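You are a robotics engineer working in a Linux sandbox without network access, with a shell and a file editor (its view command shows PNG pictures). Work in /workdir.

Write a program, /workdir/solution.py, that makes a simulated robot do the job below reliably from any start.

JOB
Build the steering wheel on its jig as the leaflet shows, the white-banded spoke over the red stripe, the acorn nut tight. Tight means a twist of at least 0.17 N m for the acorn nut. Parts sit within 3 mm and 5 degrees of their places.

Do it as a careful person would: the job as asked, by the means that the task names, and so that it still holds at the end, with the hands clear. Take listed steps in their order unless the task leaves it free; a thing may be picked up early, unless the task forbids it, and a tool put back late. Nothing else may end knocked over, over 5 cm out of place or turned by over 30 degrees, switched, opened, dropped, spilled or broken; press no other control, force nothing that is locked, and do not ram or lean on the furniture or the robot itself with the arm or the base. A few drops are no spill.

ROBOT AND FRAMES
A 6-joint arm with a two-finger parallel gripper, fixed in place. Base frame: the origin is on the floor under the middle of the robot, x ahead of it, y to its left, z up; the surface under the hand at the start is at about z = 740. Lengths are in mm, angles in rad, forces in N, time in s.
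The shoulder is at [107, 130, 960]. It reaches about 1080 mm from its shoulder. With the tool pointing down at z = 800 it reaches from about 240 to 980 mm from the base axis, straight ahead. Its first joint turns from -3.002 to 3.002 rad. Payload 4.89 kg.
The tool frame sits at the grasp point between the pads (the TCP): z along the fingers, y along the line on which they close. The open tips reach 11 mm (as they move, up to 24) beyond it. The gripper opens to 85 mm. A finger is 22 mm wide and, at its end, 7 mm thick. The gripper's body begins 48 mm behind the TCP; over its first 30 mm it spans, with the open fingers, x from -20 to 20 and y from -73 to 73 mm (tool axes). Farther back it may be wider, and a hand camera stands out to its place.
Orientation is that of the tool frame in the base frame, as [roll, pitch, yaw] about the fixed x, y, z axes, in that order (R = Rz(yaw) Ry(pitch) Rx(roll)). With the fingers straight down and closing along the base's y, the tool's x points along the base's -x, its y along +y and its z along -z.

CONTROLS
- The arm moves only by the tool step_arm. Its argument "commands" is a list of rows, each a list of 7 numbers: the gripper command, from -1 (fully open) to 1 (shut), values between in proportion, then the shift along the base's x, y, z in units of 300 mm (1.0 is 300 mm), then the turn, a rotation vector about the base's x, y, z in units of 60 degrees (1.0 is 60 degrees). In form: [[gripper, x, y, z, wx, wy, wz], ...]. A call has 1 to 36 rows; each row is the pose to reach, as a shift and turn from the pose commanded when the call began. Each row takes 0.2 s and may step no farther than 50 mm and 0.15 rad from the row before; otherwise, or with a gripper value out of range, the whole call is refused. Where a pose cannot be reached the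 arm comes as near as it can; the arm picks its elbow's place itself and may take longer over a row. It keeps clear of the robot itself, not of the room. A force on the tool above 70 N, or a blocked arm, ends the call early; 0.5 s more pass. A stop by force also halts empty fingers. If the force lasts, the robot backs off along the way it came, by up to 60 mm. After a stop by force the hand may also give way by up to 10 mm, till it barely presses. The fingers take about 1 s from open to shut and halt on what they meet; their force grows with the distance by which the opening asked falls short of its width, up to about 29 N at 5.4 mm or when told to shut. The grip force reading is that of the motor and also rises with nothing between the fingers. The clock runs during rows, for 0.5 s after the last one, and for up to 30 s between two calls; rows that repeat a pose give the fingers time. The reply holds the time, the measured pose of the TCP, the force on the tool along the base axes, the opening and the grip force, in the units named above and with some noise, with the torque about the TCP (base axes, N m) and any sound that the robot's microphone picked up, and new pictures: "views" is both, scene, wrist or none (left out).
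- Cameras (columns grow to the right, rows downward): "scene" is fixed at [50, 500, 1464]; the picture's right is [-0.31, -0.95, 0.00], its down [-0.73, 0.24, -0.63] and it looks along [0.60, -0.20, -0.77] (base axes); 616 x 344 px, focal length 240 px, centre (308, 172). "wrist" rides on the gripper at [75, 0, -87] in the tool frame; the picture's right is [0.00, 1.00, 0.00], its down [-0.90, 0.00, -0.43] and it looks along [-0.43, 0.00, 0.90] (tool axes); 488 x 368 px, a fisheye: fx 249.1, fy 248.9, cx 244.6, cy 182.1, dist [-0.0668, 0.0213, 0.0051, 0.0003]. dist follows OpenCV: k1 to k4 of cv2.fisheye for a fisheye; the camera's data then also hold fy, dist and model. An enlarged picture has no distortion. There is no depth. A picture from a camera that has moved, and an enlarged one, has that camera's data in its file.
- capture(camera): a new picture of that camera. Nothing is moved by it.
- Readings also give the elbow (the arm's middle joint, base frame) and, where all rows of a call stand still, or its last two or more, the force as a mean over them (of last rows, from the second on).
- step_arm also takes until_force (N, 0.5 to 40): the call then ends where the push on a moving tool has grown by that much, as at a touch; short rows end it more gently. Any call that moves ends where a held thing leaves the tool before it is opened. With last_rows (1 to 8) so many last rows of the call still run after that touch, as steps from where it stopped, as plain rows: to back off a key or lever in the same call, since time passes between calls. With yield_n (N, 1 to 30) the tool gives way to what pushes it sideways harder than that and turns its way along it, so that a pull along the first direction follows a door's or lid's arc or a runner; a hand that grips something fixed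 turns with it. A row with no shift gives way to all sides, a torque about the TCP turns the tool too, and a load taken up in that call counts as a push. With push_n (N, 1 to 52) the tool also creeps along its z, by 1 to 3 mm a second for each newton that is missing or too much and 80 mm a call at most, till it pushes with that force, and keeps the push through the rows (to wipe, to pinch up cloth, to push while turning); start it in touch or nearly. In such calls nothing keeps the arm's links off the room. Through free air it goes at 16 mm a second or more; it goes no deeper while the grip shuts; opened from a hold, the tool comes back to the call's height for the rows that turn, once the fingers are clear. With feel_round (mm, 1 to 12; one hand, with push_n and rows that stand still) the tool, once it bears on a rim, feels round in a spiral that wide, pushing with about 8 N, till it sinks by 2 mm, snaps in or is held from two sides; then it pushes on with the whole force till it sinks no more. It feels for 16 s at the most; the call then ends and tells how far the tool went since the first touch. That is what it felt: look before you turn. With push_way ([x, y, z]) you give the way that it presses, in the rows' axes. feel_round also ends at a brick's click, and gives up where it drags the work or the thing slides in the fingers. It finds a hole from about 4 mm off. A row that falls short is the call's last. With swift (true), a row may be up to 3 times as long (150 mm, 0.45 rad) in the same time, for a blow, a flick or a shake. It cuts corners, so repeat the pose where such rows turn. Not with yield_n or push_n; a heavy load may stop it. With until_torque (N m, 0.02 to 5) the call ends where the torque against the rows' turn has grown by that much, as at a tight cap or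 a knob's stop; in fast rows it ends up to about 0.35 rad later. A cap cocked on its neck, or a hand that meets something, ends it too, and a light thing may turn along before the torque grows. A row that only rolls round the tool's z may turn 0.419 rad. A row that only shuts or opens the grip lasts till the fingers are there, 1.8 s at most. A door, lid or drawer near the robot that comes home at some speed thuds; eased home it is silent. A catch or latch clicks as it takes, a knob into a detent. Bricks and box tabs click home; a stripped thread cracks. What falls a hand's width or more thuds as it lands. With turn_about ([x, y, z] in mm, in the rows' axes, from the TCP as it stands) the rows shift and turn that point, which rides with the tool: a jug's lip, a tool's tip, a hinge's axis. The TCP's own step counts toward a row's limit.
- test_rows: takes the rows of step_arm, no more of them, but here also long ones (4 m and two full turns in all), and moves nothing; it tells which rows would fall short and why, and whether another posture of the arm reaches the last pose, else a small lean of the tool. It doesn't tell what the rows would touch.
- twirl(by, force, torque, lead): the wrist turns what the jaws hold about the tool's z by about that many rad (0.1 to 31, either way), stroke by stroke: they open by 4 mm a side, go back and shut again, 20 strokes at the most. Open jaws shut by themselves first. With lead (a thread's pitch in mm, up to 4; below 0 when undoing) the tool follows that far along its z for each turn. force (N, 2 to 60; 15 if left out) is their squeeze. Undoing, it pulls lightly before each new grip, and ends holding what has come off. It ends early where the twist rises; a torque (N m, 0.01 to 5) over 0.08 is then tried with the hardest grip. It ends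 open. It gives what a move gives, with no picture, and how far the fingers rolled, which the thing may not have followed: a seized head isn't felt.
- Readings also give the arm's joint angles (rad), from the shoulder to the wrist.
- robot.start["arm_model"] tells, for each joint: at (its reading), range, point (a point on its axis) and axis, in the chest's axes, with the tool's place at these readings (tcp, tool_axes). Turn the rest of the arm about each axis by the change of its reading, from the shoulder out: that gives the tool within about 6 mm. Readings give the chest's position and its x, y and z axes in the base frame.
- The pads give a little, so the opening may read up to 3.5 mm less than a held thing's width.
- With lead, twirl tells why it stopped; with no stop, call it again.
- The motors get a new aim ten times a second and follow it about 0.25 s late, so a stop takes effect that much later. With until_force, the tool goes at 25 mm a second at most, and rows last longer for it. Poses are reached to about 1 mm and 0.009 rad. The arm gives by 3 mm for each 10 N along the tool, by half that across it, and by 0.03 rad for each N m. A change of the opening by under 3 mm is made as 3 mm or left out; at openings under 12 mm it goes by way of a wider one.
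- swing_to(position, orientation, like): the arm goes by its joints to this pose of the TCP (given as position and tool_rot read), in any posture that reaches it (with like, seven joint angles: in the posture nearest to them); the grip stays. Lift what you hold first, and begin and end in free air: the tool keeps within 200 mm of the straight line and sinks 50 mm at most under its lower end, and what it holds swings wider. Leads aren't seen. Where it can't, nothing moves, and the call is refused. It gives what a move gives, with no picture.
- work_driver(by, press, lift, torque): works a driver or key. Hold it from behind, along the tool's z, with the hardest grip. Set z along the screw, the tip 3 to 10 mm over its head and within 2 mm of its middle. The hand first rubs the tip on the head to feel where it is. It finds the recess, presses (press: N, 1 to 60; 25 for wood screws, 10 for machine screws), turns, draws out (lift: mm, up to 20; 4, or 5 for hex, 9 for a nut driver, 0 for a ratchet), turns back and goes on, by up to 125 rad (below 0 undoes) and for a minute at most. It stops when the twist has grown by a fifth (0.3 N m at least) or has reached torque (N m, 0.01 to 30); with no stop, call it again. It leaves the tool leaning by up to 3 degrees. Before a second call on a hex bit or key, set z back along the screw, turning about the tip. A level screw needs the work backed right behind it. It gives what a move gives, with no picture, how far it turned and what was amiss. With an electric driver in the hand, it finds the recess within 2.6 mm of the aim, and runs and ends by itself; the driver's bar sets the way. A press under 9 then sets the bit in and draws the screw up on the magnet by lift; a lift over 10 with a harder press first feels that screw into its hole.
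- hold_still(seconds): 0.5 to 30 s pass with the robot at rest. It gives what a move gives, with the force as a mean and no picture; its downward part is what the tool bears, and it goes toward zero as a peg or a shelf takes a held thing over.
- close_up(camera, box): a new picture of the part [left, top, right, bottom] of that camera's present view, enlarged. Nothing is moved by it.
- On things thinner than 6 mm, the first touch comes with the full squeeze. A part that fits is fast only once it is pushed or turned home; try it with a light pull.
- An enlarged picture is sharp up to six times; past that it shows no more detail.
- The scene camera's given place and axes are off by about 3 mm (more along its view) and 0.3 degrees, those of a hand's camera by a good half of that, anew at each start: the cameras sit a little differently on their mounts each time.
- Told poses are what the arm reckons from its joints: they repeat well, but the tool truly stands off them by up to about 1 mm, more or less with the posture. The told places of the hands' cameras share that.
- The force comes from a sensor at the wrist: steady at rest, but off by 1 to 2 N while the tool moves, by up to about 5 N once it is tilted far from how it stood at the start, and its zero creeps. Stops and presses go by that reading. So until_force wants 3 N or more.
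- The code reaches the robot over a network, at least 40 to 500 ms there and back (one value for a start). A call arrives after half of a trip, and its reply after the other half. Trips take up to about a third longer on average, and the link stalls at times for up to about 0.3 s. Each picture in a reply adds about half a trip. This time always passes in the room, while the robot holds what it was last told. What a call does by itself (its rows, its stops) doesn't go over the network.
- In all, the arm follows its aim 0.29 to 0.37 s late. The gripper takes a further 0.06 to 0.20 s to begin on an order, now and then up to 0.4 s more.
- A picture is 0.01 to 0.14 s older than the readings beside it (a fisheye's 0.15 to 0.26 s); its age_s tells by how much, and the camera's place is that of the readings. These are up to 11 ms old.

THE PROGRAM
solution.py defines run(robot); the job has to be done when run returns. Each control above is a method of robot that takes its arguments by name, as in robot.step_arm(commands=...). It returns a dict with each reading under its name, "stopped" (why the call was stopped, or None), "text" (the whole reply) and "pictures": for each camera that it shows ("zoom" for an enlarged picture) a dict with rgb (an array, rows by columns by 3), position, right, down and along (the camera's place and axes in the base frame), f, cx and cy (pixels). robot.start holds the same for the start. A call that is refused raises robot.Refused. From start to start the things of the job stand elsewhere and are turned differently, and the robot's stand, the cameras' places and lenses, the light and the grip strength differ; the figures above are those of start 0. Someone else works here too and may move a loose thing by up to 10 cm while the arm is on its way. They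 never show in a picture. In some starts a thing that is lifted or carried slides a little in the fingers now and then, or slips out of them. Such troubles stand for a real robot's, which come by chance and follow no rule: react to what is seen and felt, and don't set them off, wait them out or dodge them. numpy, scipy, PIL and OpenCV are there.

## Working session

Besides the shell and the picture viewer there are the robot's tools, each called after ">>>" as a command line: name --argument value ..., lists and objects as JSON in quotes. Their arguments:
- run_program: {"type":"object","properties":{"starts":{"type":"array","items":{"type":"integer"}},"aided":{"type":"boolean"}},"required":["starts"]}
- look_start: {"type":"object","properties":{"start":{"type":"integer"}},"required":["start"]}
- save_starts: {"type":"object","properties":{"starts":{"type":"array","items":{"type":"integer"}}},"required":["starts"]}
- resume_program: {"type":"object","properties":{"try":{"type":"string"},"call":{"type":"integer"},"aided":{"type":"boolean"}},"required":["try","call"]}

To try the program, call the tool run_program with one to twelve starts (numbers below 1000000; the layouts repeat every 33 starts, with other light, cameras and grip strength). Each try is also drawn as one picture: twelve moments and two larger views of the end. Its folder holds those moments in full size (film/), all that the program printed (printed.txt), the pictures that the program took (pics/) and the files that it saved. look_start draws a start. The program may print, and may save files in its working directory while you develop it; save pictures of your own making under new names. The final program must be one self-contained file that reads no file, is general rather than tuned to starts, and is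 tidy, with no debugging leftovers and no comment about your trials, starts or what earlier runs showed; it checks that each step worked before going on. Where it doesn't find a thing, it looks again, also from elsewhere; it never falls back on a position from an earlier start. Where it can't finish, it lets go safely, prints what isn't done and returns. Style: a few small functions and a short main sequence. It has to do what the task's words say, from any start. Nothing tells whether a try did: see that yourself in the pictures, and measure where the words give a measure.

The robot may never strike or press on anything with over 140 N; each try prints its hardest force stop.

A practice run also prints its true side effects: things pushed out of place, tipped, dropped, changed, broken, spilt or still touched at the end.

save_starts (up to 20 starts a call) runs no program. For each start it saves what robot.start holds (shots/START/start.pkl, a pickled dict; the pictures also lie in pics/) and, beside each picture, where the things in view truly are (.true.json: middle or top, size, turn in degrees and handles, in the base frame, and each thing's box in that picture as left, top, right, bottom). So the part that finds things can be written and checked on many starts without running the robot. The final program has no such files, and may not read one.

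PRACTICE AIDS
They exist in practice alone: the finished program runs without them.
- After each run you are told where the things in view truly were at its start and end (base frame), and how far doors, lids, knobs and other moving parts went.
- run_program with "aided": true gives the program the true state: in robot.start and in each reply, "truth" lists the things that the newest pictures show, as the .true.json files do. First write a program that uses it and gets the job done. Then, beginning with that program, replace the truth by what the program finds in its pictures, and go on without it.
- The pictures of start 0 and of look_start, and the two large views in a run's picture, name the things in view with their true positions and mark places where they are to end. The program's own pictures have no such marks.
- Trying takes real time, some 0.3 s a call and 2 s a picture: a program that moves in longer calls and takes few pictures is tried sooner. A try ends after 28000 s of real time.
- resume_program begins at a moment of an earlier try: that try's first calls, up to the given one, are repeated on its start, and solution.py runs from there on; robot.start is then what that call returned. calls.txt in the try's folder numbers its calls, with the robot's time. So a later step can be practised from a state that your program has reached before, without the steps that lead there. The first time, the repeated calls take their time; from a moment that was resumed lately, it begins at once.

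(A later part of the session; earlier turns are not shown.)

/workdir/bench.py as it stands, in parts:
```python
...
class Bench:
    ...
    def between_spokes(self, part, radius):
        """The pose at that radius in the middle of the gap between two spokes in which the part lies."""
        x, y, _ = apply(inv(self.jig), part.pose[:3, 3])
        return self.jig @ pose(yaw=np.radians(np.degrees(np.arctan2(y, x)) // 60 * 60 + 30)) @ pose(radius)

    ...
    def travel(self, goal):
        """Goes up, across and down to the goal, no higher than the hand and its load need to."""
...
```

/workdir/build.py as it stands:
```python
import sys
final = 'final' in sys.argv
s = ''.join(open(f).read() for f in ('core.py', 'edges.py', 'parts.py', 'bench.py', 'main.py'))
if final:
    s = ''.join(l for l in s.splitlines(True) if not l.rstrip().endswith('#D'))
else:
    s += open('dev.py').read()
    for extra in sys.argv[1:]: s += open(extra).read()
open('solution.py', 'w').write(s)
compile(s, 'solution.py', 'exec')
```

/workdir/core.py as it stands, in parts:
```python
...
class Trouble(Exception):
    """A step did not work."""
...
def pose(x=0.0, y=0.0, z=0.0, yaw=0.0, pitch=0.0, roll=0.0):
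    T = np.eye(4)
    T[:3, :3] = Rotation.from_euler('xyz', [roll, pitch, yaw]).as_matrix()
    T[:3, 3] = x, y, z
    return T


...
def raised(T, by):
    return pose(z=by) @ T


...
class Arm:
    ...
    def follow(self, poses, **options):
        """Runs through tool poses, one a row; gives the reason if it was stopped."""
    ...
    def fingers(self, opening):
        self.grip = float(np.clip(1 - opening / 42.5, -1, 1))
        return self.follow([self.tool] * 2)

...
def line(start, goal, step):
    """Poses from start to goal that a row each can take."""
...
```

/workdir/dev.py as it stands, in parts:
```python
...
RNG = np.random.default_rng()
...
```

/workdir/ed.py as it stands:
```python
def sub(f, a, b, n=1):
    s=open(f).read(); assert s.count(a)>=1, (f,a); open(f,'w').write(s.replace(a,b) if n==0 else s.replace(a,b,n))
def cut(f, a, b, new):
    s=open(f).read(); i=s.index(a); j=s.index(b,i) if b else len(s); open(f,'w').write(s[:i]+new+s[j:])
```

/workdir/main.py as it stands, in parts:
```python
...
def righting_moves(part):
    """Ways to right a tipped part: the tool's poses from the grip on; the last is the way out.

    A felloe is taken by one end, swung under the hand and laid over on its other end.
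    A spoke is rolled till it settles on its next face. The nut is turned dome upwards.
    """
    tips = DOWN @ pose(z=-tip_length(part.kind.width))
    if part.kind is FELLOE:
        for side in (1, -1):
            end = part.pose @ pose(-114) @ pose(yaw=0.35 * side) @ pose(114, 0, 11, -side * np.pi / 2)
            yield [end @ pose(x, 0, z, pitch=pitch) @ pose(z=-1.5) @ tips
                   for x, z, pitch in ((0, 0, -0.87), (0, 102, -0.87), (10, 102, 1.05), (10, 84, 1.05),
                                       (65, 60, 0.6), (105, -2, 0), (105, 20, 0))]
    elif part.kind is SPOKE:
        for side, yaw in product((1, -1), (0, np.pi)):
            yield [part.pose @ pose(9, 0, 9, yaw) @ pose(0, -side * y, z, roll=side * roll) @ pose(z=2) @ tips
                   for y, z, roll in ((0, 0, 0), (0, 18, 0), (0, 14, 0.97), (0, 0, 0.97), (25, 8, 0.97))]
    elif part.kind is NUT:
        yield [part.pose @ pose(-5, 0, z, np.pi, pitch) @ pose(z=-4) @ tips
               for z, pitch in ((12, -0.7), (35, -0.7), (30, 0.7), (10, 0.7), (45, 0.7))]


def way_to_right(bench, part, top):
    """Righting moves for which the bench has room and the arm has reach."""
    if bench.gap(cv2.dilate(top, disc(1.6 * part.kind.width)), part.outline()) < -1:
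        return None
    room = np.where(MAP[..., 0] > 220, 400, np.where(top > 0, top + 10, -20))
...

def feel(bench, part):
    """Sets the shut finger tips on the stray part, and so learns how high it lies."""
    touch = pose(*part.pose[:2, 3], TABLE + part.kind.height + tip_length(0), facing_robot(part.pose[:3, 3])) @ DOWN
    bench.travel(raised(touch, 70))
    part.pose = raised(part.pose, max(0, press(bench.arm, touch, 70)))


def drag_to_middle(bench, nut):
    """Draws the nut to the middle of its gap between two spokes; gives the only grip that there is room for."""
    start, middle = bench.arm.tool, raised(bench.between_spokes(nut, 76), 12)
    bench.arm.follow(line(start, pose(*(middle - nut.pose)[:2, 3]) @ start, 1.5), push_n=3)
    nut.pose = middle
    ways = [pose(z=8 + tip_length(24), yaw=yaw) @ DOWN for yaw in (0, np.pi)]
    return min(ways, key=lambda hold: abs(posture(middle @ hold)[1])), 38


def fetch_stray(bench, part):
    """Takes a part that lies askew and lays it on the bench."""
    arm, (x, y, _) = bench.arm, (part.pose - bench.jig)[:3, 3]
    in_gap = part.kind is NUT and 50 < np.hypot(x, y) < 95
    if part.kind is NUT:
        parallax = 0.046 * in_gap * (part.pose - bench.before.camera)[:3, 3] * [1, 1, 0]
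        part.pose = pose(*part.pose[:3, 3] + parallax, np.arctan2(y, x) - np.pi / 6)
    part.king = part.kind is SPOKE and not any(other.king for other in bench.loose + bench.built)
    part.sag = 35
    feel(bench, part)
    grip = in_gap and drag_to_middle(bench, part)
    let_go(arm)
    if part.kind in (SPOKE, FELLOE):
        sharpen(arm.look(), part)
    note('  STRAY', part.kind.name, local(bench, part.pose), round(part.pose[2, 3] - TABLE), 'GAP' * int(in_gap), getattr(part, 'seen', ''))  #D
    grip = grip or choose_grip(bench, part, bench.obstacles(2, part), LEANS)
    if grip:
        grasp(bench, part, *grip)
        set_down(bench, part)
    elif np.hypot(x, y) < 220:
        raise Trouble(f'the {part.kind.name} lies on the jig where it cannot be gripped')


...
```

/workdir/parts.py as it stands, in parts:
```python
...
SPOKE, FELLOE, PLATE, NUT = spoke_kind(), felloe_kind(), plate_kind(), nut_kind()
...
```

View /workdir/m.png

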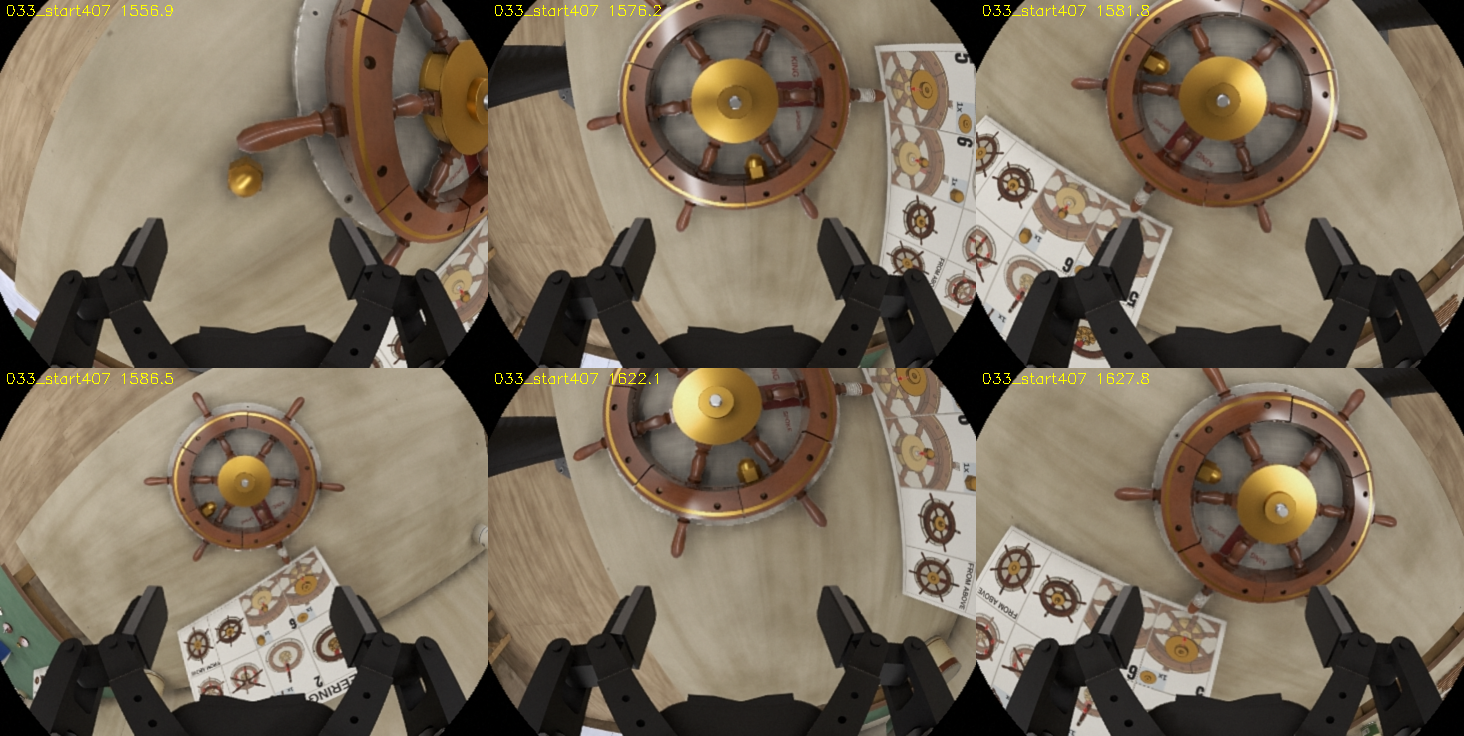

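```bash
cd /workdir && cat resume.py; grep -n " 15[67][0-9]\.[0-9] " runs/033_start407/calls.txt | cut -c1-100; cat inj2.py
```

```text
import base64, zlib
_ST = pickle.loads(zlib.decompress(base64.b64decode(b'eJzt3HucTfXi//EhwiilKI6So9QklyJqNGNmzG3PZe/Zl7X2+qzPGpxxych9mCIcpeioKTomRYej1FFERylFX5OkLyk6pOirFH1FLuko/HTkp93muMyambOzZ/Z8vq+nx8PDY+9lHp+993rPY//1uq/WE/dcFBUwtjim6IK7+vcrLrpicOGgoaPa9ew9pKBvu0GFA0f0zysoyBtVXHRRz4K+vYcMHj6ioLD3iOKpxUW1A1cWF9UZ3OfXS6YWZ0VNKE6u0av4oWJvcUxWjaxaWbUmFufXLqrdZ8SooX1/+U8177y9eNKffn3+gqIaccUulyvz+AmBv7KiRhT3mpR8392j3mo2cu7OhCM3vDLznek7S6KCdh9KS1n6xbjE4OMJJ687+fz8hbXHXfxiQWJUqQ78el2Lh2ye//d1xSeOUVR70JDCwSOK82vl1/nldeXXO/NVNTxxzssmZ84/fvy7hH5bJzw/ok+3hMdHThm7ZuPhrn9tvn9R73UHSv7nL38a4OjTrWTER/+18ecT17WNv2bE+J7OkilrO47353+fUCPaaLxZHll+8ZqV79zZ05lw+2utY375eXcNmvJV8XcN367YOQcOGTK8b3H3Ex9hvbwTH9vgFoML7Y/d4MyPIP+yUj+AXYv/XPfwD18nrH6xdZu/tdtVkthmVey0+YUlV29dN2/WunGJV6YUPpLXbleCZ/xfbr/2x68THulRe9Bde8aUrL1sxitpzxQk3vNU4/0/1R6fkNw8pdB6ICXhyxvu/8PCEy8s+R96zey6kyr0AUyyewnXnzjg+knpl854a0/JdX9c8vcl325LeOiLHt+NG2QmRLV4pstx95GSB//ivHPFiceTJsavLHprT0JKmyPdszIGnHh+Tv1XH/1byciV66OWvnprwtEjP7b6x7FBCX9+IOHT749/V5J4/97edy2Iq9ABRxTnFdXuVdh/4Ihf3vyYotrDhw4Z0LfMG8b2xn7spw71uo23vbE/X5K764mse2yOFbyx367YjZ1fs+jC4b3zBuYVnBjkL/dDr1tOn+SYUiaZXKNG8cQTF7hGFMfkdyzrBX5y/dsH3hn7UcnKQdp1PfbsP/UC93e7ss6mtn9MfPfXxxM+DV538vl2x0c6vVGjzs8LvCO/a3KNqAqeeHvRVcXmzv0lTz+ScvFtc/59otpX9fvfMX8alRh8PGFH8LqTz//rx99/vab7iPNzYmf557zn11ui5HDwFjn1Iz6a1rJX7OjE4OMlJ687+fQ/M7vfFH3xwEo754ZfP9mE4B1w6pwF+rK31//3fYkn74yT15183vPWdXmPz8k/5xzHA7477+f8+tfPM+Hx4Od78id8kz/1H6N/90Din4P3w8nrTj5v9dvd1PPD0PP4fhZdeGffgQOHhPab4+ih2Bo1C+1/czxutvw4Y1E5vznq/qlCx50UeFcHhLL/aX8edenSuvb7v2r0VYWFj5Sz//N3TLvRP/J0tnfosZG2o+/80fFrYh8oZ/Tn75h2m//ieNOJQzfea7v5h+ts8D2bNKCyjmk3+Vlto+O6f2Y/+cJ3P2+Y9Wi/c45xxuTP3zHtFn/diy2a1fyD/eJ//2j9L75aV87i/5NjFtXLL+zVYujAvBH2m//lS86fas15vE3rTSWP3jLeuqLjv+/Ck1+Dg48nPBS87uTzdl+Dz3hf3RU/cN+iWiP6D+pbnJ44vv/0E2YU1RnYN+/OgX1L+ZrpvPgC58oawS+aHcr5otltXUl02YcAAAAAAAAAAAAAAAAAAAAAAAAAAAAAAAAAAAAAAAAAAAAAAAAAAAAAAAAAAAAAAAAAAAAAAAAAAAAAAAAAAAAAAAAAAAAAAAAAAAAAAAAAAAAAAAAAAAAAAAAAAAAAAAAAAAAAAAAAAAAAAAAAAAAAAAAAAAAAAAAAAAAAAAAAAAAAAAAAAAAAAAAAAAAAAAAAAAAAAAAAAAAAAAAAAAAAAAAAAAAAAAAAAAAAAAAAAAAAAAAAAAAAAAAAAAAAAAAAAAAAAAAAAAAAAAAAAAAAAAAAAAAAAAAAAAAAAAAAAAAAAAAAAAAAAAAAAAAAAAAAAAAAAAAAAAAAAAAAAAAAAAAAAAAAAAAAAAAAAAAAAAAAAAAAAAAAAAAAAAAAAAAAAAAAAAAAAAAAAAAAAAAAAAAAAAAAAAAAAAAAAABQQr+knelFmVOzt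znb5MS5t7snedp7N3lH+xpqVX0y4P+KDUkNHHMzZ2fvdcbmJLt3uyd7Onu3esf7Gmn9tKVaAz1PX6zX8Uv/An+U4TPmGkeN64Vb3CvmiA/FIdHCzDCHmzPN98wDZlNZ1a8FqJ7iusU4VmQuyD7qTMvJcB9wT/PEebd7J/mu1AZoy7WGeh99iR7t7+5f5K9lGMY845gRI7xitHherBNHREszyyw0Z5mrze/NZjJFDpZPyRVyj2xkdbX6WY9by6yvrTq5V+XenHt7qX+q+tUDkWBut2TH1syl2XVcWo7bfcg905Ps3e2d7GumDdZWaI30fvpSvYE/z7/YX8eQxgIjSrQWPjFW/E18JI6Ka02nebc521xjHjSvlmlyqJwuV8q98gor0epvTbXesnZadU+s8BabFf7nf6r6/QLOv4bJ3R2HMldnN3Ll5RjuY+45ngzvAe80X3NtmPau1kQfoC/XG/r7+Jf4o43uxiKjprhJ6GKceEFsED+JVqbLHGk+a641fzSbS4ccJp+Wq+R+2cRKsgZYxdZy6xurXu7VuR1YIWBrTPJIR8OsTdktXYNzurtreeZ53N5D3pm+32uF2mqtmT5YX6E38vfzL/M3MPKMxUYt0VYY4j4xT2wUx8QNptu815xjfmgeMlvIDDlczpTvyQOyqZVsDbSmWW9bu0+ssHluR1YI2NqZPNXRJmt7dnvX6Jw+7mjPIo/hPead42uljdTWas31Yfq7ehP/AP9yf0Ojj7HEqC3aCyHGi/likzguYkyvOdp83lxnHjFbyixZKGfJ1fJ72cxKtQZbT1krrD1WdO41ubeyQsBWTMoCR1rWgew416ScAe6GniWe7t5avnm+GG20tk5rqRfqq/Vm/sH+Ff5GRj9jmVFH3CykeFAsEJ+KKLO16TPHmnPNj8yj5rXSKe+Ws+UaeVBebaVZQ63p1kprr1U/t0VuJ1YI2OqRstqRl3UsO9M1LWeYu4lnuaePN9q3yHeTNk7boLXSR+pr9eb+Yf5V/ibGAGO5UU90ELlignhZbBY1zZtM3RxnvmBuMH8yW0mXHCmflWvlj7K55bCGWU9bq6z91kW5v2eFQBmmpmx3jMmKdhquOTkj3c0973oGeBv6lvjaa+O1TVqMPlpfp7f0F/pX+5sZg40VRrS4VXQXD4m/i89ELbOtaZj3mfPMjeYx8wbplvfKOfJDeUi2sDKt4dZM6z3rgHXxiRV2ZoWArdUpxxzTspo4+7gW5Yxzt/Ks9QzzNvEt93XQJmibtTb6OH2D3so/0r/W39wYZqwyLhKdRE8xSbwitoraZntTmOPNl8xN5nEzRnrlaPm8XCePyJZWllVozbJWW99bDXJb5t7GCgFbx1KaZCzKauUc5lqeM8HdxrPBM9Lb3LfK10mbpG3V2uvj9U16jH+0f52/pVForDYaiNtEnnhYLBafizrmzaY0HzQXmJ+aUbK19Mmxcq78SB6V11pO625rtvW+dfDECq89bxtkhVDPwsYdUjtkrM3q4BznWptT5O7g2ewZ523lW+uL1Yq0bVoHfYK+WW/jH+ff4G9ljDTWGpeIWNFLFInXxDZRz+xg5poTzJfNzWZN2Ubqcpx8QW6QP8lWVo410nrWWmv9aF2Sex0rBGy92iE/1ZmxMyvRWeTakjPVHevZ5pngbePb4IvTJmvbtU76JH2r3t4/3r/JH2OMNtYbDUUX0Uc8JpaIr0S0eavZ3XzIXGR+ZtaSbaUh75Pz5EZ5TN5gua17rTnWh9Yh69LcVqwQsLWg88zU/IyobKdzumtnznR3gmenp8jbwbfFl6BN1XZqsXqRvk3v4J/g3+xvY4wzNhiXizhxp5gs3hTbxUVmJ7OnOcl8xdxq1pbtpZDj5UtykzwuYyyvNdp63lpvHbEa5l7PCgF7sRtSx2c0yJbOua6DObPdaZ69nqneWN82X7I2TdutxemT9e16Z/8k/1Z/e2O8scloJLqKfuJxsVR8LRqYt5l55sPmYvNzs468RUr5oFwgP5VRVmtLs8Zac62PrKPWZawQKMO8LnXSZmY0y+7nXOyKcs91Oz0HPdO9ib6dvjRturZXS9Cn6jv1WH+Rf5u/gzHB2GJcIRJEfzFVvCV2ikvMWLOXWWS+bm4z68kOMldOkC/LzbKm1cbSrXHWC9YG6yfr8twbWCFgq3VcfNqSjJjsQucKVx33ArfPc9Qz25vm2+fL0GZqB7RkfZq+W4/zT/Zv93c2JhlbjStFkhggisVy8Y1oaHYx+5iPmUvMr8xoeavsLh+Si+RnspbV1jKs+6x51sfWsRMrjGGFgK3jcQVpGzI6Z493rnc1cC92S0+Ud67X6Tvoc2qztYNamj5d36sn+qf6d/pjjSJjm9FUJIuBYpooEbvF5Waceac52XzT3G5eJDvLnnKSf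EVulbWt9pawxlsvWZus41aj3BtZIWDr4/i5afsykrMnO7e6GrmXuvM8dbwLvJrvqM+tzdEOaRn6TP2Anuyf5t/tjzMmGzuMZiJFDBZPiRVij2hkdjX7mY+bS82vzQbyNpknH5aL5eeyjnWLJa0HrQXWp1ZUbuPc1qwQsPVi161pdTLd2TOdu13N3Cvc/TwNvIu90hel+bS52lHNqc/WD+pp/un+vf5EY6qx07hKpImhYrpYKfaKK8wEs7851XzL3GleImNlL1kkX5fbZD2rg5VrTbBetrZYNXKvyL2JFQK2/phwWXrLzO7Z85yHXS3dq92DPY28y7x5vlqaoc3TjmlufY5+SM/0z/Qf8Ccb04zdRnPhEMPE0+JdsV80MZPMAWaxudz8xmwo75B95GNyifxKRlu3Wt2th6xF1mdWzdwrWSFQhhsT09PjMgdkL3HWyolxr3MXepp5V3jzfXU0qS3QonSfPlc/qjv9s/0H/WnGdGOv0UJkiOFipnhPHBBNzWRzoDnNLDF3m5fLOHmnnCzflNvlRVZnq6c1yXrF2mpdcGKFbVghYKs4cUy6kTkye5WzYU579yb3aE9L72rvYF+01l37u1ZLN/R5+jHd7Z/jP+TPNGYaB4zfiyxRKGaJ1eJ70cxMMQebT5krzD1mI9lV9pOPy2Xya9nAus3Ksx62FltfWLVym+S2ZYWArZ8TF6UXZE7I3uBsntPJvdU93hPjXe8t9DXQ8rTFWh1d6gv0KL/PP9d/1O80ZhsHjWuFU9wtZos14qC42kwzh5rTzZXmXvMKmSj7y6nyLblTXmLFWr2sIut1a9uJFTbNbccKAVv9k76xaQL30ZZo0Xp3fZFey2/45/mP+d3GHOOQ0Uq4xEjxrFgrfhTNTYc5zHzafNfcbzaRSXKALJbL5TeyoXWH1cd6zFpifWXVzv1dbntWCNjaGGwC76tAE1grpwmcLAfKafJtuVtebsVZd1qTrTetHdaFuc1sa6SsEIiK6totxvHOWU3gHd5JviaV0gRmhUBU1AuBJvCyMprAyyKqCcwKoZ7Lk3s4Dp/RBM60bQL3iIAmMCuEesbaNIFbRmgTmBVCPbsCTeAd2e1dY2yawKsiqgnMCqGeG1MWOtLPaAL3sG0C51eoCfx+WJvArBDq+W1N4DaV3gRmhVDP1JQdwSbwc4Em8KoIbwKzQqhnTcoxx5PntQm8PqxNYFYI9fwcbAIXlNMEXl9qE/iWSm8Cs0KopttVHVM7ZnxwWhN4S4Q3gVkhVPN+OU3gzhHXBGaFUM2bnWcFm8AzAk3gRNsm8JYIaQKzQqjmwtiNqQ9UqyYwK4Rq/t6lbqAJnG/TBE6MuCYwK4Rq2sbFp71xWhNYs20C7wg2gZtUcROYFUI1NeOHh6kJbIapCcwKoZpP418INIGnBJrAy0JsAi+rxCYwK4RqXur6eVrd05rA+eU2ga+u4iYwK4Rq7g80gXuEoQncI0xNYFYI1dyU6EiPP9UEXl9uE3hfqU3gt8tsAjc5r01gVgjVPJE41rYJvKjUJnDLKm4Cs0IoJ+mV9ILMidkbnNfkdLZtAmsR1ARmhVDNXUnfpD96qgm8I9gEHmPbBD5c5U1gVgjVbCqjCbwsIpvArBCqSeh2Y7AJnJ6TadsE7lGhJnBqpTSBWSFUM69bsuPzc5rAU8ptAs+tsiYwK4RqGgWbwI3D1ATedd6bwKwQqhmXPMpxWbAJ3CPYBD4cYhM4s1KawKwQqtkdYhP4pSprArNCqKZ1sAkcH6Ym8L7z3gRmhVBNz5Q1jl5nNYHr+xb52oTQBM6plCYwK4RqigNN4PplNIHXR1gTmBVCNWtSfj6rCVxg2wQuiIgmMCuEao6X0gS+xrfK1zlim8CsEGppes2tgSZwR+c41wc2TeAtEdYEZoVQy5cd+qe6Mr45owk80bYJPKZCTeCPw9wEZoVQy7uBJnCNkJvAnaugCcwKoZaLYj8ONIEt51zXD4Em8L6IbwKzQqjl9S71zmkCz/iNTeAtYW4Cs0Ko5ea4rmlvZNyYXeh8J6Qm8B1V0ARmhVBL7fjhaRvPaALXiPgmMCuEWj6Lf7HMJnBmCE3gL8LcBGaFUMvLXb9Iq5vpyZ7p/LacJvC+iGkCs0Ko5cGEy9OvPaMJ3Djim8CsEGppE2wCv2HTBNYisAnMCqGWJxPHpotAE/iyQBN4jG0T+HDENIFZIdRSI+nVMDWBe4etCcwKoZaBSbsCTeAvf1MTeFWlNoFZIdTySdIljhdOawJPKbcJfEOVN4FZIdSSFGgCLwxDEzg/bE1gVgi1zO+WEmgC1w00gQ+H2AR+v8wm8NXnuQnMCqGWxsk9HEdsmsCrSm0Ct6nyJjArhFruCzSBP8lu6RpSRhM4P4Qm8KCwNYFZIdTybXKxo+2pJnD9Y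BP4uYhuArNCqKWsJvD6CG0Cs0Ko5Q+BJvDP2ZmuJ3MKbJvABRHVBGaFUMsTKV87xp7TBH6j3CbwoipsArNCqOX9YBO4bylN4C3noQn8zzA0gVkh1HI8pWnGK4EmcEnOxN/YBNYqqQnMCqGSIy06ldoE/qDcJvDrVdgEZoVQyeEOdwWbwI+GqQl8OAxNYFYIlazv/NfU/uc0gTv6tvgSQ2gCm5XUBGaFUEnDCjSBd5TaBF5WhU1gVgiVLOsSnTYr0AR+zVWj3CbwxBCawP8KQxOYFUIlHeMSSmkCp/v2+TIjuAnMCqGSuvEjAk3gB8poAu+LuCYwK4RKtsa/mLb/rCbwQtsm8JQIaQKzQqhkkW0TWKtQEzixSprArBAqmZjQKNAEnl9GE/hwxDWBWSFU0i4xI73rWU3gd35jE3hH2JvArBAqeSrxj+kic1TITeDUKmkCs0Ko5IKkV9OHn9EEvrEaNIFZIVQyKGl3mU3gHiE0gXeFvQnMCqGSzYEm8DPZ+5xdymkC1yi1CZxZJU1gVgiVdOvW2rHyjCZwfDVoArNCqOSlcprA+RHZBGaFUMmVyT2DTeBegSbwc7ZN4PoR1ARmhVDJ/dWyCcwKoZK9wSbwzTZN4IIKNYHXV3ITmBVCJTelvOxwnNYEfqPcJvAtEdAEZoVQSfiawAVhbAKzQqhkWrAJLAJN4GtCbAJ/XGYTuOV5bwKzQqhkbcrPjqf+oyZwZ1H1TWBWCKWk/tIEvr6cJvCYEJrA94SxCcwKoY4+LTul3prx4akmcMcQm8BbKrkJzAqhjgYdB5TRBN4RsU1gVgh1/E/n2YEmsMs5w/VNzgzbJvDECGsCs0Ko48rYTakPltIE/jLCm8CsEOpYEWgCX2XTBN4XsU1gVgh1dIpLSHvzVBN4oW0TeEqFmsA9Kq0JzAqhjuj4wlKbwD+U2wR+u0qbwKwQ6tgWPy9tf0ZK9hTn567G1agJzAqhjsVdt6XVO9UEfifYBLZCbAL3rrQmMCuEOiaF3AReVaVNYFYIdbRPzAw2gWvn3FhuE3hGxDSBWSHUMSNxXLp5ThN4iC9a6xFCEzi/0prArBDqqJW0ONAE3lhGE7hGBDaBWSHUMThpd/pjwSZwfLAJ/IltE/i5iGkCs0KoY4ttEzg/opvArBDqSA42gX8qowlcPwKbwKwQ6ljYLdXxxVlN4G9tm8ALK9QE3lcJTWBWCHU0CTSB14TcBM6poiYwK4Q6Hki+13H5GU1gT7VoArNCqGNfGJrA/6yEJjArhDraBJrA32fHux4upwncuNQmsFZFTWBWCHXkpbzv6H1GE7hvtWgCs0Koo7wm8JgQmsCHK6EJzAqhjg9SjgebwK8EmsAf2DaBr4moJjArhDpqpDbNePWMJvCoatEEZoVQxfprOwebwPfZNIEnRmgTmBVCFdd1HJCak7HrtCbwl7ZN4BuDTeA7IqIJzAqhip2dnwlbE3hMWJvArBCquDr2k9QHMy7JtpwvBJrA6SE2gb8oswkcjhopK4Qq/rtL/bS/ntEE/qHcJnBiRDSBWSFUcXtcYqAJfHcYmsD3h7UJzAqhiovjC9M+Pq0JbIXYBN5R6U1gVghVbI+fX0YT+HCpTeDUiGgCs0KoYknXLwNN4FnlNIFnRFwTmBVCFUUJjdOvO60JPKTaNIFZIVRxc6AJPNCmCVwjgpvArBCqeDrxvkAT+L1AE/gT2ybwcxHXBGaFUEXtpNdCbAK/X8VNYFYIVQxN+jb9sczi7C+dbatZE5gVQhWfJV3qePFUE/jbYBP4gRCbwIMqsQnMCqGK1JCbwOuruAnMCqGKlwNN4Ley67r0HE+1agKzQqjid8l/cPy/c5rAT/qaawUhNIELKrEJzAqhigeDTeBry2gCNy61CfxxFTeBWSFU8V3yE452gSbw2Jy+wSbwz7ZN4DciqAnMCqGKtqU2gef7YrQxEd4EZoVQRa9gEzirjCbwNRHZBGaFUMWTKf/r+ONZTeDLbJvA70RQE5gVQhW/NoGbltIEnlihJrBZZU1gVghV1Ez9XaAJPLzaNYFZIdQw87rbUm/NWHdWE/j639gE/lelNIFZIdRwR8eBgSZwkvNR12chNYF7VFkTmBVCDd93fib1rrOawI9WkyYwK4Qari23CTwlhCZwjUppArNCqOGDLhcFmsD9K9AE7lhqE7h3lTWBWSHUcEdcUtrSs5rAz1STJjArhBoujb877eOM27IfcH5k0wSeEbFNYFYINfxv/Py0785oAte1bQLHR1gTmBVCDUu7flVqE7jGeWgCTwxzE5gVQg2TE65Ivy6zZ/Z85xGbJvBzFWoC7yqzCRyeGikrhBo6JGalJ5zRBL6q3CZwZoQ0gVkh1PCXMDaBHwlzE5gVQg11kl5PHxFoArcINIEfCLEJvK8Km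sCsEGoYlrSnjCZw/VKbwDkR0gRmhVDD1mATeH85TeCFITSBp4S5CcwKoYa0bjc53j2tCfxkWJrA4amRskKoYVGZTeDGEd0EZoVQQ7NgE/iKQBP4Z9sm8BsR2ARmhVDDxOR7HY2qaROYFUINBwJN4K9tmsDXRHQTmBVCDW1T/u7IONUEvuw3NoHvqdQmMCuEGnqH3ATeUuVNYFYINTwVaAJf5BSu53NGVbMmMCuEGj5MicqYfk4TuCTEJvCYSm0Cs0KooSJN4BtLbQJ/UeVNYFYIFfha3ZbaKdgE/jDn0XKbwB9EVBOYFUIF3o6DSm0Cb/TFaVMivgnMCqGCY52fTb0ro2a2y/l0GU3gjhHaBGaFUEFM7KepE85pAnexbQJ/ElFNYFYIFWwoowk8I+KbwKwQKuga1y3YBF7pqmvbBI6P0CYwK4QKLo+/p5QmsOs3NoEvrKQmMCuECnbFvxRoAj8echM4vwqbwKwQKvivrl+lRQebwFcFm8CvVZsmMCuECv6ccGUYmsD1K6kJzAqhgo6J2YEm8JsVaAKnl9oEHlSFTWBWCBXMSrw/XZ7VBF7jHeKrXy2awKwQKqgbaAI/VEYTeGEEN4FZIVQwPGlP+uQzmsA32zaBPRHXBGaFUMHnNk3gxtWiCcwKoQJHoAn8cvZPTodNE/iNCjWB/1klTWBWCBW80i3Nse2MJnCKbRPYCjaBtYhpArNCqODqMDaBnwh7E5gVQgUPJY8ONoGHBprA80NsAh+ukiYwK4QK/pn8hKP9f9gENiOmCcwKoYJ2wSZw13KawO+E0ASeEfYmMCuECnqnrHX0Oa0JXBJiE/hfZTaBw1UjZYVQQdlN4BsjvAnMCqGCdcEm8J2BJvD1tk3gDyKyCcwKoYILUptlLD6tCbyxWjWBWSGqv3rX3x5oAt9q0wTuGOFNYFaI6q9/x0Gp7ozdp5rAXWybwJ9UqAl8fyU3gVkhqr+6t80JuQm8IwKawKwQ1V+72M2BJnCu8wXXjznPVLsmMCtE9be5y8Vps09rAruCTeBvQmwCT6zkJjArRPWXFGgCtw6pCbwrAprArBDV3xXxI9M2nWoCv1ZuE/jLCGsCs0JUf3viF5TaBP7J59aeC6EJ/EglN4FZIaq/t7tuT4vO9GbPcu4powmcHrFNYFaI6u+JhCvTW51qAq8JNoF72TaBv42wJjArRPXXKdFp2wReWA2awKwQ1d9fE8eny8x7s99zXp5zs20T2BOxTWBWiOovOmlJeuE5TeC7bZvAP1SoCXxppTWBWSH+byi7CVxQpU1gVgiUrvKawKwQOF9YIVD9sEIAAAAAAAAAAAAAAAAAAAAAAAAAAAAAAAAAAAAAAAAAAAAAAAAAAAAAAAAAAAAAAAAAAAAAAAAAAAAAAAAAAAAAAAAAAAAAAAAAAAAAAAAAAAAAAAAAAAAAAAAAAAAAAAAAAAAAAAAAAAAAAAAAAAAAAAAAAAAAAAAAAAAAAAAAAAAAAAAAAAAAAAAAAAAAAAAAAAAAAAAAAAAAAAAAAAAAAAAAAAAAAAAAAAAAAAAAAAAAAAAAAAAAAAAAAAAAAAAAAAAAAAAAAAAAAAAAAAAAAAAAAAAAAAAAAAAAAAAAAAAAAAAAAAAAAAAAAAAAAAAAAAAAAAAAAAAAAAAAAAAAAAAAAAAAAAAAAAAAAAAAAAAAAAAAAAAAAAAAAAAAAAAAAAAAAAAAAAAAAAAAAAAAAAAAAAAAAAAAAAAAAAAAAAAAAAAAAAAAAAAAAAAAAAAAAAAAAAAAAAAAAAAAAAAAAAAAAAAAAAAAAAAAAAAAAAAAAAAAAAAAAAAAAAAAAAAAAAAAAAAAAAAAAAAAAAAAAAAAAABATU9cGPxH8YjiXoXt/j+g6n0p')))
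def _restore(self, arm):
    kinds = {k.name: k for k in (SPOKE, FELLOE, PLATE, NUT)}
    def parts(rows):
        out = []
        for n, T, king, hold in rows:
            p = Part(kinds[n], T); p.king, p.hold = king, hold; out.append(p)
        return out
    self.arm, self.jig, self.leaflet = arm, _ST['jig'], _ST['leaflet'].astype(float)
    arm.mount = _ST['mount']; self.loose, self.built = parts(_ST['loose']), parts(_ST['built'])
    arm.grip = 1.0 if any(p.hold is not None for p in self.loose) else 1 - arm.opening / 42.5 if arm.opening < 84 else -1.0
Bench.__init__ = _restore
759:759 1560.0 s step_arm
760:760 1562.1 s step_arm
761:761 1563.9 s step_arm
762:762 1563.9 s capture
763:763 1565.3 s step_arm
764:764 1566.4 s step_arm
765:765 1569.1 s step_arm
766:766 1570.5 s step_arm
767:767 1572.4 s step_arm
768:768 1576.1 s step_arm
769:769 1576.2 s capture
REPEAT = {'hub plate': 6}
PATIENCE = 30
```

```bash
cd /workdir && python - <<'E'
from ed import *
sub('main.py','''    start, middle = bench.arm.tool, raised(bench.between_spokes(nut, 76), 12)
    bench.arm.follow(line(start, pose(*(middle - nut.pose)[:2, 3]) @ start, 1.5), push_n=3)
''','''    place = nut.pose[:2, 3] + GAP_PARALLAX * (nut.pose - bench.before.camera)[:2, 3]
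    outward = place - bench.jig[:2, 3]
    nut.pose[:2, 3] = bench.jig[:2, 3] + outward * np.clip(1, *GAP_RADII / np.linalg.norm(outward))
    feel(bench, nut)
    start, middle = bench.arm.tool, raised(bench.between_spokes(nut, 76), 12)
    bench.arm.follow(line(start, pose(*middle[:2, 3] - place) @ start, 1.5), push_n=3)
''')
sub('main.py','''def feel(bench, part):''','''GAP_PARALLAX, GAP_RADII = 0.046, np.array([63, 80])


def feel(bench, part):''')
sub('main.py','''    in_gap = part.kind is NUT and 50 < np.hypot(x, y) < 95
    if part.kind is NUT:
        parallax = 0.046 * in_gap * (part.pose - bench.before.camera)[:3, 3] * [1, 1, 0]
        part.pose = pose(*part.pose[:3, 3] + parallax, np.arctan2(y, x) - np.pi / 6)
    part.king = part.kind is SPOKE and not any(other.king for other in bench.loose + bench.built)
    part.sag = 35
    feel(bench, part)
    grip = in_gap and drag_to_middle(bench, part)
''','''    if part.kind is NUT:
        part.pose = pose(*part.pose[:3, 3], np.arctan2(y, x) - np.pi / 6)
    part.king = part.kind is SPOKE and not any(other.king for other in bench.loose + bench.built)
    part.sag, grip = 35, None
    if part.kind is NUT and 50 < np.hypot(x, y) < 95:
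        grip = drag_to_middle(bench, part)
    else:
        feel(bench, part)
''')
sub('main.py',"'GAP' * int(in_gap)","'GAP' * bool(grip)")
E
cat > inj3.py <<'E'
PATIENCE = 40
import builtins
def print(*a, **k):
    if k.get('file') or not str(a[0]).startswith('Mishap'): builtins.print(*a, **k)
COUNT = [0]
def inject(bench, part, goal):
    if part.kind is not NUT or np.linalg.norm((goal - bench.jig)[:2, 3]) > 130 or COUNT[0] >= 5: return
    COUNT[0] += 1
    arm = bench.arm
    way = bench.jig @ pose(yaw=RNG.integers(6) * np.pi / 3 + np.pi / 6 + RNG.uniform(-.25, .25)) @ pose(RNG.uniform(55, 92))
    bench.travel(pose(*(way - bench.jig)[:2, 3]) @ goal)
    arm.fingers(34)
    raise Trouble('INJ')
E
python build.py inj3.py
```

```text
(no output)
```

>>> run_program --starts '[402,708,801,838]'

```text
start 402: the program ran to its end; ended at 1757 s after 714 calls; force stops 0; side effects: none; picture: runs/040_start402/film.png
truly, at the start (base frame, mm): king spoke middle [719.0, 453.0, 749.0], turned -24.0 degrees; wheel spoke middle [447.0, 410.0, 749.0], turned 129.0 degrees; wheel spoke middle [238.0, 342.0, 749.0], turned -50.0 degrees; wheel spoke middle [536.0, 522.0, 749.0], turned -119.0 degrees; wheel spoke middle [306.0, 341.0, 749.0], turned 135.0 degrees; wheel spoke middle [330.0, 427.0, 749.0], turned 130.0 degrees; rim felloe middle [641.0, 39.0, 749.0], turned 51.0 degrees; rim felloe middle [1036.0, -199.0, 749.0], turned -163.0 degrees; rim felloe middle [805.0, 36.0, 749.0], turned 49.0 degrees; rim felloe middle [858.0, -143.0, 749.0], turned 48.0 degrees; rim felloe middle [879.0, 120.0, 749.0], turned 143.0 degrees; rim felloe middle [941.0, -73.0, 749.0], turned 35.0 degrees; hub plate middle [847.0, 256.0, 748.0],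 turned 36.0 degrees
truly, at the end (base frame, mm): king spoke middle [726.0, 302.0, 769.0], turned 45.0 degrees; wheel spoke middle [625.0, 329.0, 769.0], turned 105.0 degrees; wheel spoke middle [754.0, 201.0, 769.0], turned -15.0 degrees; wheel spoke middle [551.0, 254.0, 769.0], turned 165.0 degrees; wheel spoke middle [578.0, 154.0, 769.0], turned -135.0 degrees; wheel spoke middle [679.0, 127.0, 769.0], turned -75.0 degrees; rim felloe middle [728.0, 304.0, 778.0], turned 44.0 degrees; rim felloe middle [756.0, 201.0, 778.0], turned -15.0 degrees; rim felloe middle [624.0, 332.0, 778.0], turned 105.0 degrees; rim felloe middle [680.0, 124.0, 778.0], turned -75.0 degrees; rim felloe middle [548.0, 255.0, 778.0], turned 165.0 degrees; rim felloe middle [576.0, 152.0, 778.0], turned -135.0 degrees; hub plate middle [652.0, 228.0, 785.0], turned 31.0 degrees; acorn nut middle [652.0, 228.0, 806.0], turned 73.0 degrees

start 708: the program ran to its end; ended at 2184 s after 840 calls; force stops 0; side effects: none; picture: runs/040_start708/film.png
truly, at the start (base frame, mm): king spoke middle [545.0, 615.0, 749.0], turned 117.0 degrees; wheel spoke middle [257.0, 554.0, 749.0], turned 92.0 degrees; wheel spoke middle [382.0, 558.0, 749.0], turned 135.0 degrees; wheel spoke middle [443.0, 715.0, 749.0], turned -127.0 degrees; wheel spoke middle [338.0, 348.0, 749.0], turned 149.0 degrees; wheel spoke middle [175.0, 465.0, 749.0], turned -56.0 degrees; rim felloe middle [577.0, 105.0, 749.0], turned 51.0 degrees; rim felloe middle [820.0, -196.0, 749.0], turned -22.0 degrees; rim felloe middle [735.0, 58.0, 749.0], turned 50.0 degrees; rim felloe middle [1040.0, -16.0, 749.0], turned -46.0 degrees; rim felloe middle [774.0, 124.0, 749.0], turned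 50.0 degrees; rim felloe middle [848.0, -26.0, 749.0], turned 137.0 degrees; hub plate middle [860.0, 230.0, 748.0], turned -16.0 degrees; acorn nut middle [745.0, 374.0, 753.0], turned 153.0 degrees
truly, at the end (base frame, mm): king spoke middle [656.0, 373.0, 769.0], turned 45.0 degrees; wheel spoke middle [507.0, 224.0, 769.0], turned -135.0 degrees; wheel spoke middle [481.0, 325.0, 769.0], turned 165.0 degrees; wheel spoke middle [683.0, 271.0, 769.0], turned -15.0 degrees; wheel spoke middle [554.0, 400.0, 769.0], turned 105.0 degrees; wheel spoke middle [608.0, 197.0, 769.0], turned -75.0 degrees; rim felloe middle [657.0, 374.0, 778.0], turned 45.0 degrees; rim felloe middle [609.0, 195.0, 778.0], turned -75.0 degrees; rim felloe middle [553.0, 402.0, 778.0], turned 105.0 degrees; rim felloe middle [685.0, 271.0, 778.0], turned -16.0 degrees; rim felloe middle [477.0, 326.0, 778.0], turned 165.0 degrees; rim felloe middle [506.0, 223.0, 778.0], turned -135.0 degrees; hub plate middle [582.0, 299.0, 785.0], turned -18.0 degrees; acorn nut middle [581.0, 299.0, 806.0], turned -41.0 degrees

start 801: the program ran to its end; ended at 2230 s after 952 calls; force stops 0; side effects: none; picture: runs/040_start801/film.png
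truly, at the start (base frame, mm): king spoke middle [346.0, 292.0, 749.0], turned 137.0 degrees; wheel spoke middle [365.0, 442.0, 749.0], turned 136.0 degrees; wheel spoke middle [444.0, 576.0, 749.0], turned -94.0 degrees; wheel spoke middle [604.0, 374.0, 749.0], turned -33.0 degrees; wheel spoke middle [390.0, 102.0, 749.0], turned -65.0 degrees; wheel spoke middle [234.0, 306.0, 749.0], turned 136.0 degrees; rim felloe middle [911.0, 69.0, 749.0], turned -85.0 degrees; rim felloe middle [823.0, -327.0, 749.0], turned 11.0 degrees; rim felloe middle [595.0, -42.0, 749.0], turned 118.0 degrees; rim felloe middle [745.0, -176.0, 749.0], turned 28.0 degrees; rim felloe middle [701.0, -65.0, 749.0], turned -48.0 degrees; rim felloe middle [915.0, -150.0, 749.0], turned -4.0 degrees; hub plate middle [779.0, 157.0, 748.0], turned 25.0 degrees; acorn nut middle [796.0, -55.0, 753.0], turned -60.0 degrees; leaflet middle [771.0, 467.0, 873.0], turned -50.0 degrees
truly, at the end (base frame, mm): king spoke middle [656.0, 231.0, 769.0], turned 45.0 degrees; wheel spoke middle [507.0, 83.0, 769.0], turned -135.0 degrees; wheel spoke middle [683.0, 130.0, 769.0], turned -15.0 degrees; wheel spoke middle [480.0, 184.0, 769.0], turned 165.0 degrees; wheel spoke middle [554.0, 257.0, 769.0], turned 105.0 degrees; wheel spoke middle [608.0, 57.0, 769.0], turned -75.0 degrees; rim felloe middle [477.0, 185.0, 778.0], turned 165.0 degrees; rim felloe middle [685.0, 129.0, 778.0], turned -15.0 degrees; rim felloe middle [553.0, 261.0, 778.0], turned 106.0 degrees; rim felloe middle [506.0, 82.0, 778.0], turned -135.0 degrees; rim felloe middle [657.0, 233.0, 778.0], turned 44.0 degrees; rim felloe middle [610.0, 53.0, 778.0], turned -75.0 degrees; hub plate middle [582.0, 157.0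, 785.0], turned 27.0 degrees; acorn nut middle [581.0, 157.0, 806.0], turned 61.0 degrees

start 838: the program ran to its end; ended at 2042 s after 885 calls; force stops 0; side effects: none; picture: runs/040_start838/film.png
truly, at the start (base frame, mm): king spoke middle [331.0, 530.0, 749.0], turned 138.0 degrees; wheel spoke middle [360.0, 561.0, 749.0], turned 137.0 degrees; wheel spoke middle [461.0, 535.0, 749.0], turned 128.0 degrees; wheel spoke middle [565.0, 599.0, 749.0], turned 140.0 degrees; wheel spoke middle [372.0, 320.0, 749.0], turned -68.0 degrees; wheel spoke middle [263.0, 508.0, 749.0], turned 151.0 degrees; rim felloe middle [691.0, 28.0, 749.0], turned 70.0 degrees; rim felloe middle [799.0, -81.0, 749.0], turned 44.0 degrees; rim felloe middle [574.0, 137.0, 749.0], turned 54.0 degrees; rim felloe middle [906.0, -76.0, 749.0], turned -121.0 degrees; rim felloe middle [804.0, 304.0, 749.0], turned 168.0 degrees; rim felloe middle [896.0, 53.0, 749.0], turned 47.0 degrees; hub plate middle [1048.0, 289.0, 748.0], turned -161.0 degrees; acorn nut middle [925.0, 138.0, 753.0], turned 9.0 degrees
truly, at the end (base frame, mm): king spoke middle [691.0, 407.0, 769.0], turned 45.0 degrees; wheel spoke middle [644.0, 233.0, 769.0], turned -75.0 degrees; wheel spoke middle [590.0, 435.0, 769.0], turned 105.0 degrees; wheel spoke middle [515.0, 361.0, 769.0], turned 165.0 degrees; wheel spoke middle [543.0, 259.0, 769.0], turned -135.0 degrees; wheel spoke middle [718.0, 306.0, 769.0], turned -15.0 degrees; rim felloe middle [512.0, 362.0, 778.0], turned 164.0 degrees; rim felloe middle [645.0, 230.0, 778.0], turned -76.0 degrees; rim felloe middle [693.0, 409.0, 778.0], turned 45.0 degrees; rim felloe middle [720.0, 306.0, 778.0], turned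 -14.0 degrees; rim felloe middle [589.0, 437.0, 778.0], turned 105.0 degrees; rim felloe middle [541.0, 258.0, 778.0], turned -134.0 degrees; hub plate middle [617.0, 333.0, 785.0], turned 38.0 degrees; acorn nut middle [617.0, 334.0, 806.0], turned 141.0 degrees
```

```bash
cd /workdir && for s in 402 708 801 838; do echo "== $s"; cat runs/040_start$s/printed.txt; grep -E "TROUBLE|STRAY a|TURN|SURVEY|LOST|DONE|jig" runs/040_start$s/dev.txt | cut -c1-130; done
```

```text
== 402
jig share 0.85779846
jig [652.7 227.5] [0.4 1.1 2.6] 14
  TROUBLE INJ | None (-47 -39 144d) 104 738.0
  STRAY acorn nut (-66 -38 -150d) 12 GAP 
  TROUBLE the acorn nut is not in the fingers | None (-68 -41 -150d) 52 790.4
  STRAY acorn nut (-66 -38 -150d) 12 GAP 
  TROUBLE the acorn nut is not in the fingers | None (-70 -42 -150d) 44 842.9
  STRAY acorn nut (-66 -38 -150d) 12 GAP 
  TROUBLE INJ | None (12 75 144d) 105 960.4
  STRAY acorn nut (0 76 90d) 12 GAP 
  TROUBLE the acorn nut lay higher than it seemed | None (0 76 90d) 51 1010.3
  TROUBLE INJ | None (-65 -48 144d) 105 1109.2
  STRAY acorn nut (-66 -38 -150d) 12 GAP 
  TROUBLE the acorn nut is not in the fingers | None (-65 -38 -150d) 56 1160.4
  STRAY acorn nut (-66 -38 -150d) 12 GAP 
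  TROUBLE INJ | None (49 38 143d) 105 1314.2
  STRAY acorn nut (66 38 30d) 12 GAP 
  TROUBLE INJ | None (-15 67 144d) 104 1439.0
  STRAY acorn nut (0 76 90d) 12 GAP 
DONE 1756.6
== 708
jig share 0.8384442
jig [581.3 297.2] [-0.4  0.6 -2. ] 14
  TROUBLE the felloe is not in the fingers | None (18 -260 95d) 42 471.7
  TROUBLE the arm was stopped on its way: stopped in row 9: the held thing left the tool; the commanded pose is now the measured o
  TROUBLE the felloe does not go into its place | None (-56 -99 151d) 78 886.6
  TROUBLE the felloe is not in the fingers | stopped in row 2: the held thing left the tool; the commanded pose is now the measure
  TROUBLE INJ | None (53 37 152d) 104 1248.9
  STRAY acorn nut (66 38 30d) 12 GAP 
  TROUBLE INJ | None (2 72 151d) 104 1388.1
  STRAY acorn nut (0 76 90d) 12 GAP 
  TROUBLE the acorn nut lay higher than it seemed | None (0 76 90d) 52 1441.0
  TROUBLE INJ | None (-71 -39 151d) 105 1546.1
  STRAY acorn nut (-66 -38 -150d) 12 GAP 
  TROUBLE INJ | None (65 -35 152d) 104 1693.6
  STRAY acorn nut (66 -38 -30d) 12 GAP 
  TROUBLE INJ | None (-4 -74 152d) 104 1811.5
  STRAY acorn nut (0 -76 -90d) 12 GAP 
DONE 2183.2
== 801
jig share 0.83808494
jig [580.3 157.3] [-1.3  0.1 -4.4] 14
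  LOST from sight 14 13
  TROUBLE INJ | None (53 20 138d) 105 783.8
  STRAY acorn nut (66 38 30d) 12 GAP 
  TROUBLE INJ | None (64 52 137d) 119 1086.3
  STRAY acorn nut (66 38 30d) 12 GAP 
  TURN over acorn nut (-37 322 95d)
  TROUBLE the arm was stopped on its way: stopped in row 9: the held thing left the tool; the commanded pose is now the measured o
  TROUBLE INJ | None (-53 -29 137d) 104 1485.1
  STRAY acorn nut (-66 -38 -150d) 12 GAP 
  TROUBLE INJ | None (-82 -38 138d) 104 1669.0
  STRAY acorn nut (-66 -38 -150d) 12 GAP 
  TROUBLE the arm was stopped on its way: stopped in row 8: the held thing left the tool; the commanded pose is now the measured o
  TURN over acorn nut (-143 -288 4d)
DONE 2229.7
== 838
jig share 0.7668987
jig [616.1 331.7] [ 0.  -2.   1.2] 14
  TROUBLE INJ | None (-61 -30 154d) 104 735.5
  STRAY acorn nut (-66 -38 -150d) 12 GAP 
  TROUBLE the acorn nut lay higher than it seemed | None (-66 -38 -150d) 52 783.7
  TROUBLE INJ | None (-70 29 154d) 106 922.5
  STRAY acorn nut (-66 38 150d) 12 GAP 
  TROUBLE the acorn nut lay higher than it seemed | None (-66 38 150d) 52 969.2
  TROUBLE the acorn nut is not in the fingers | None (-66 38 150d) 82 971.7
  STRAY acorn nut (-66 38 150d) 12 GAP 
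  TROUBLE INJ | None (-66 21 154d) 105 1118.0
  STRAY acorn nut (-66 38 150d) 12 GAP 
  TURN over acorn nut (-120 284 143d)
  TROUBLE INJ | None (62 20 154d) 105 1375.9
  STRAY acorn nut (66 38 30d) 12 GAP 
  TROUBLE the acorn nut is not in the fingers | None (66 38 -150d) 61 1429.0
  STRAY acorn nut (66 38 30d) 12 GAP 
  TROUBLE INJ | None (-47 45 154d) 106 1565.8
  STRAY acorn nut (-66 38 150d) 12 GAP 
  TROUBLE the acorn nut is not in the fingers | stopped in row 2: the held thing left the tool; the commanded pose is now the meas
  STRAY acorn nut (-66 38 150d) 12 GAP 
  TURN over acorn nut (-124 277 -110d)
DONE 2041.8
```

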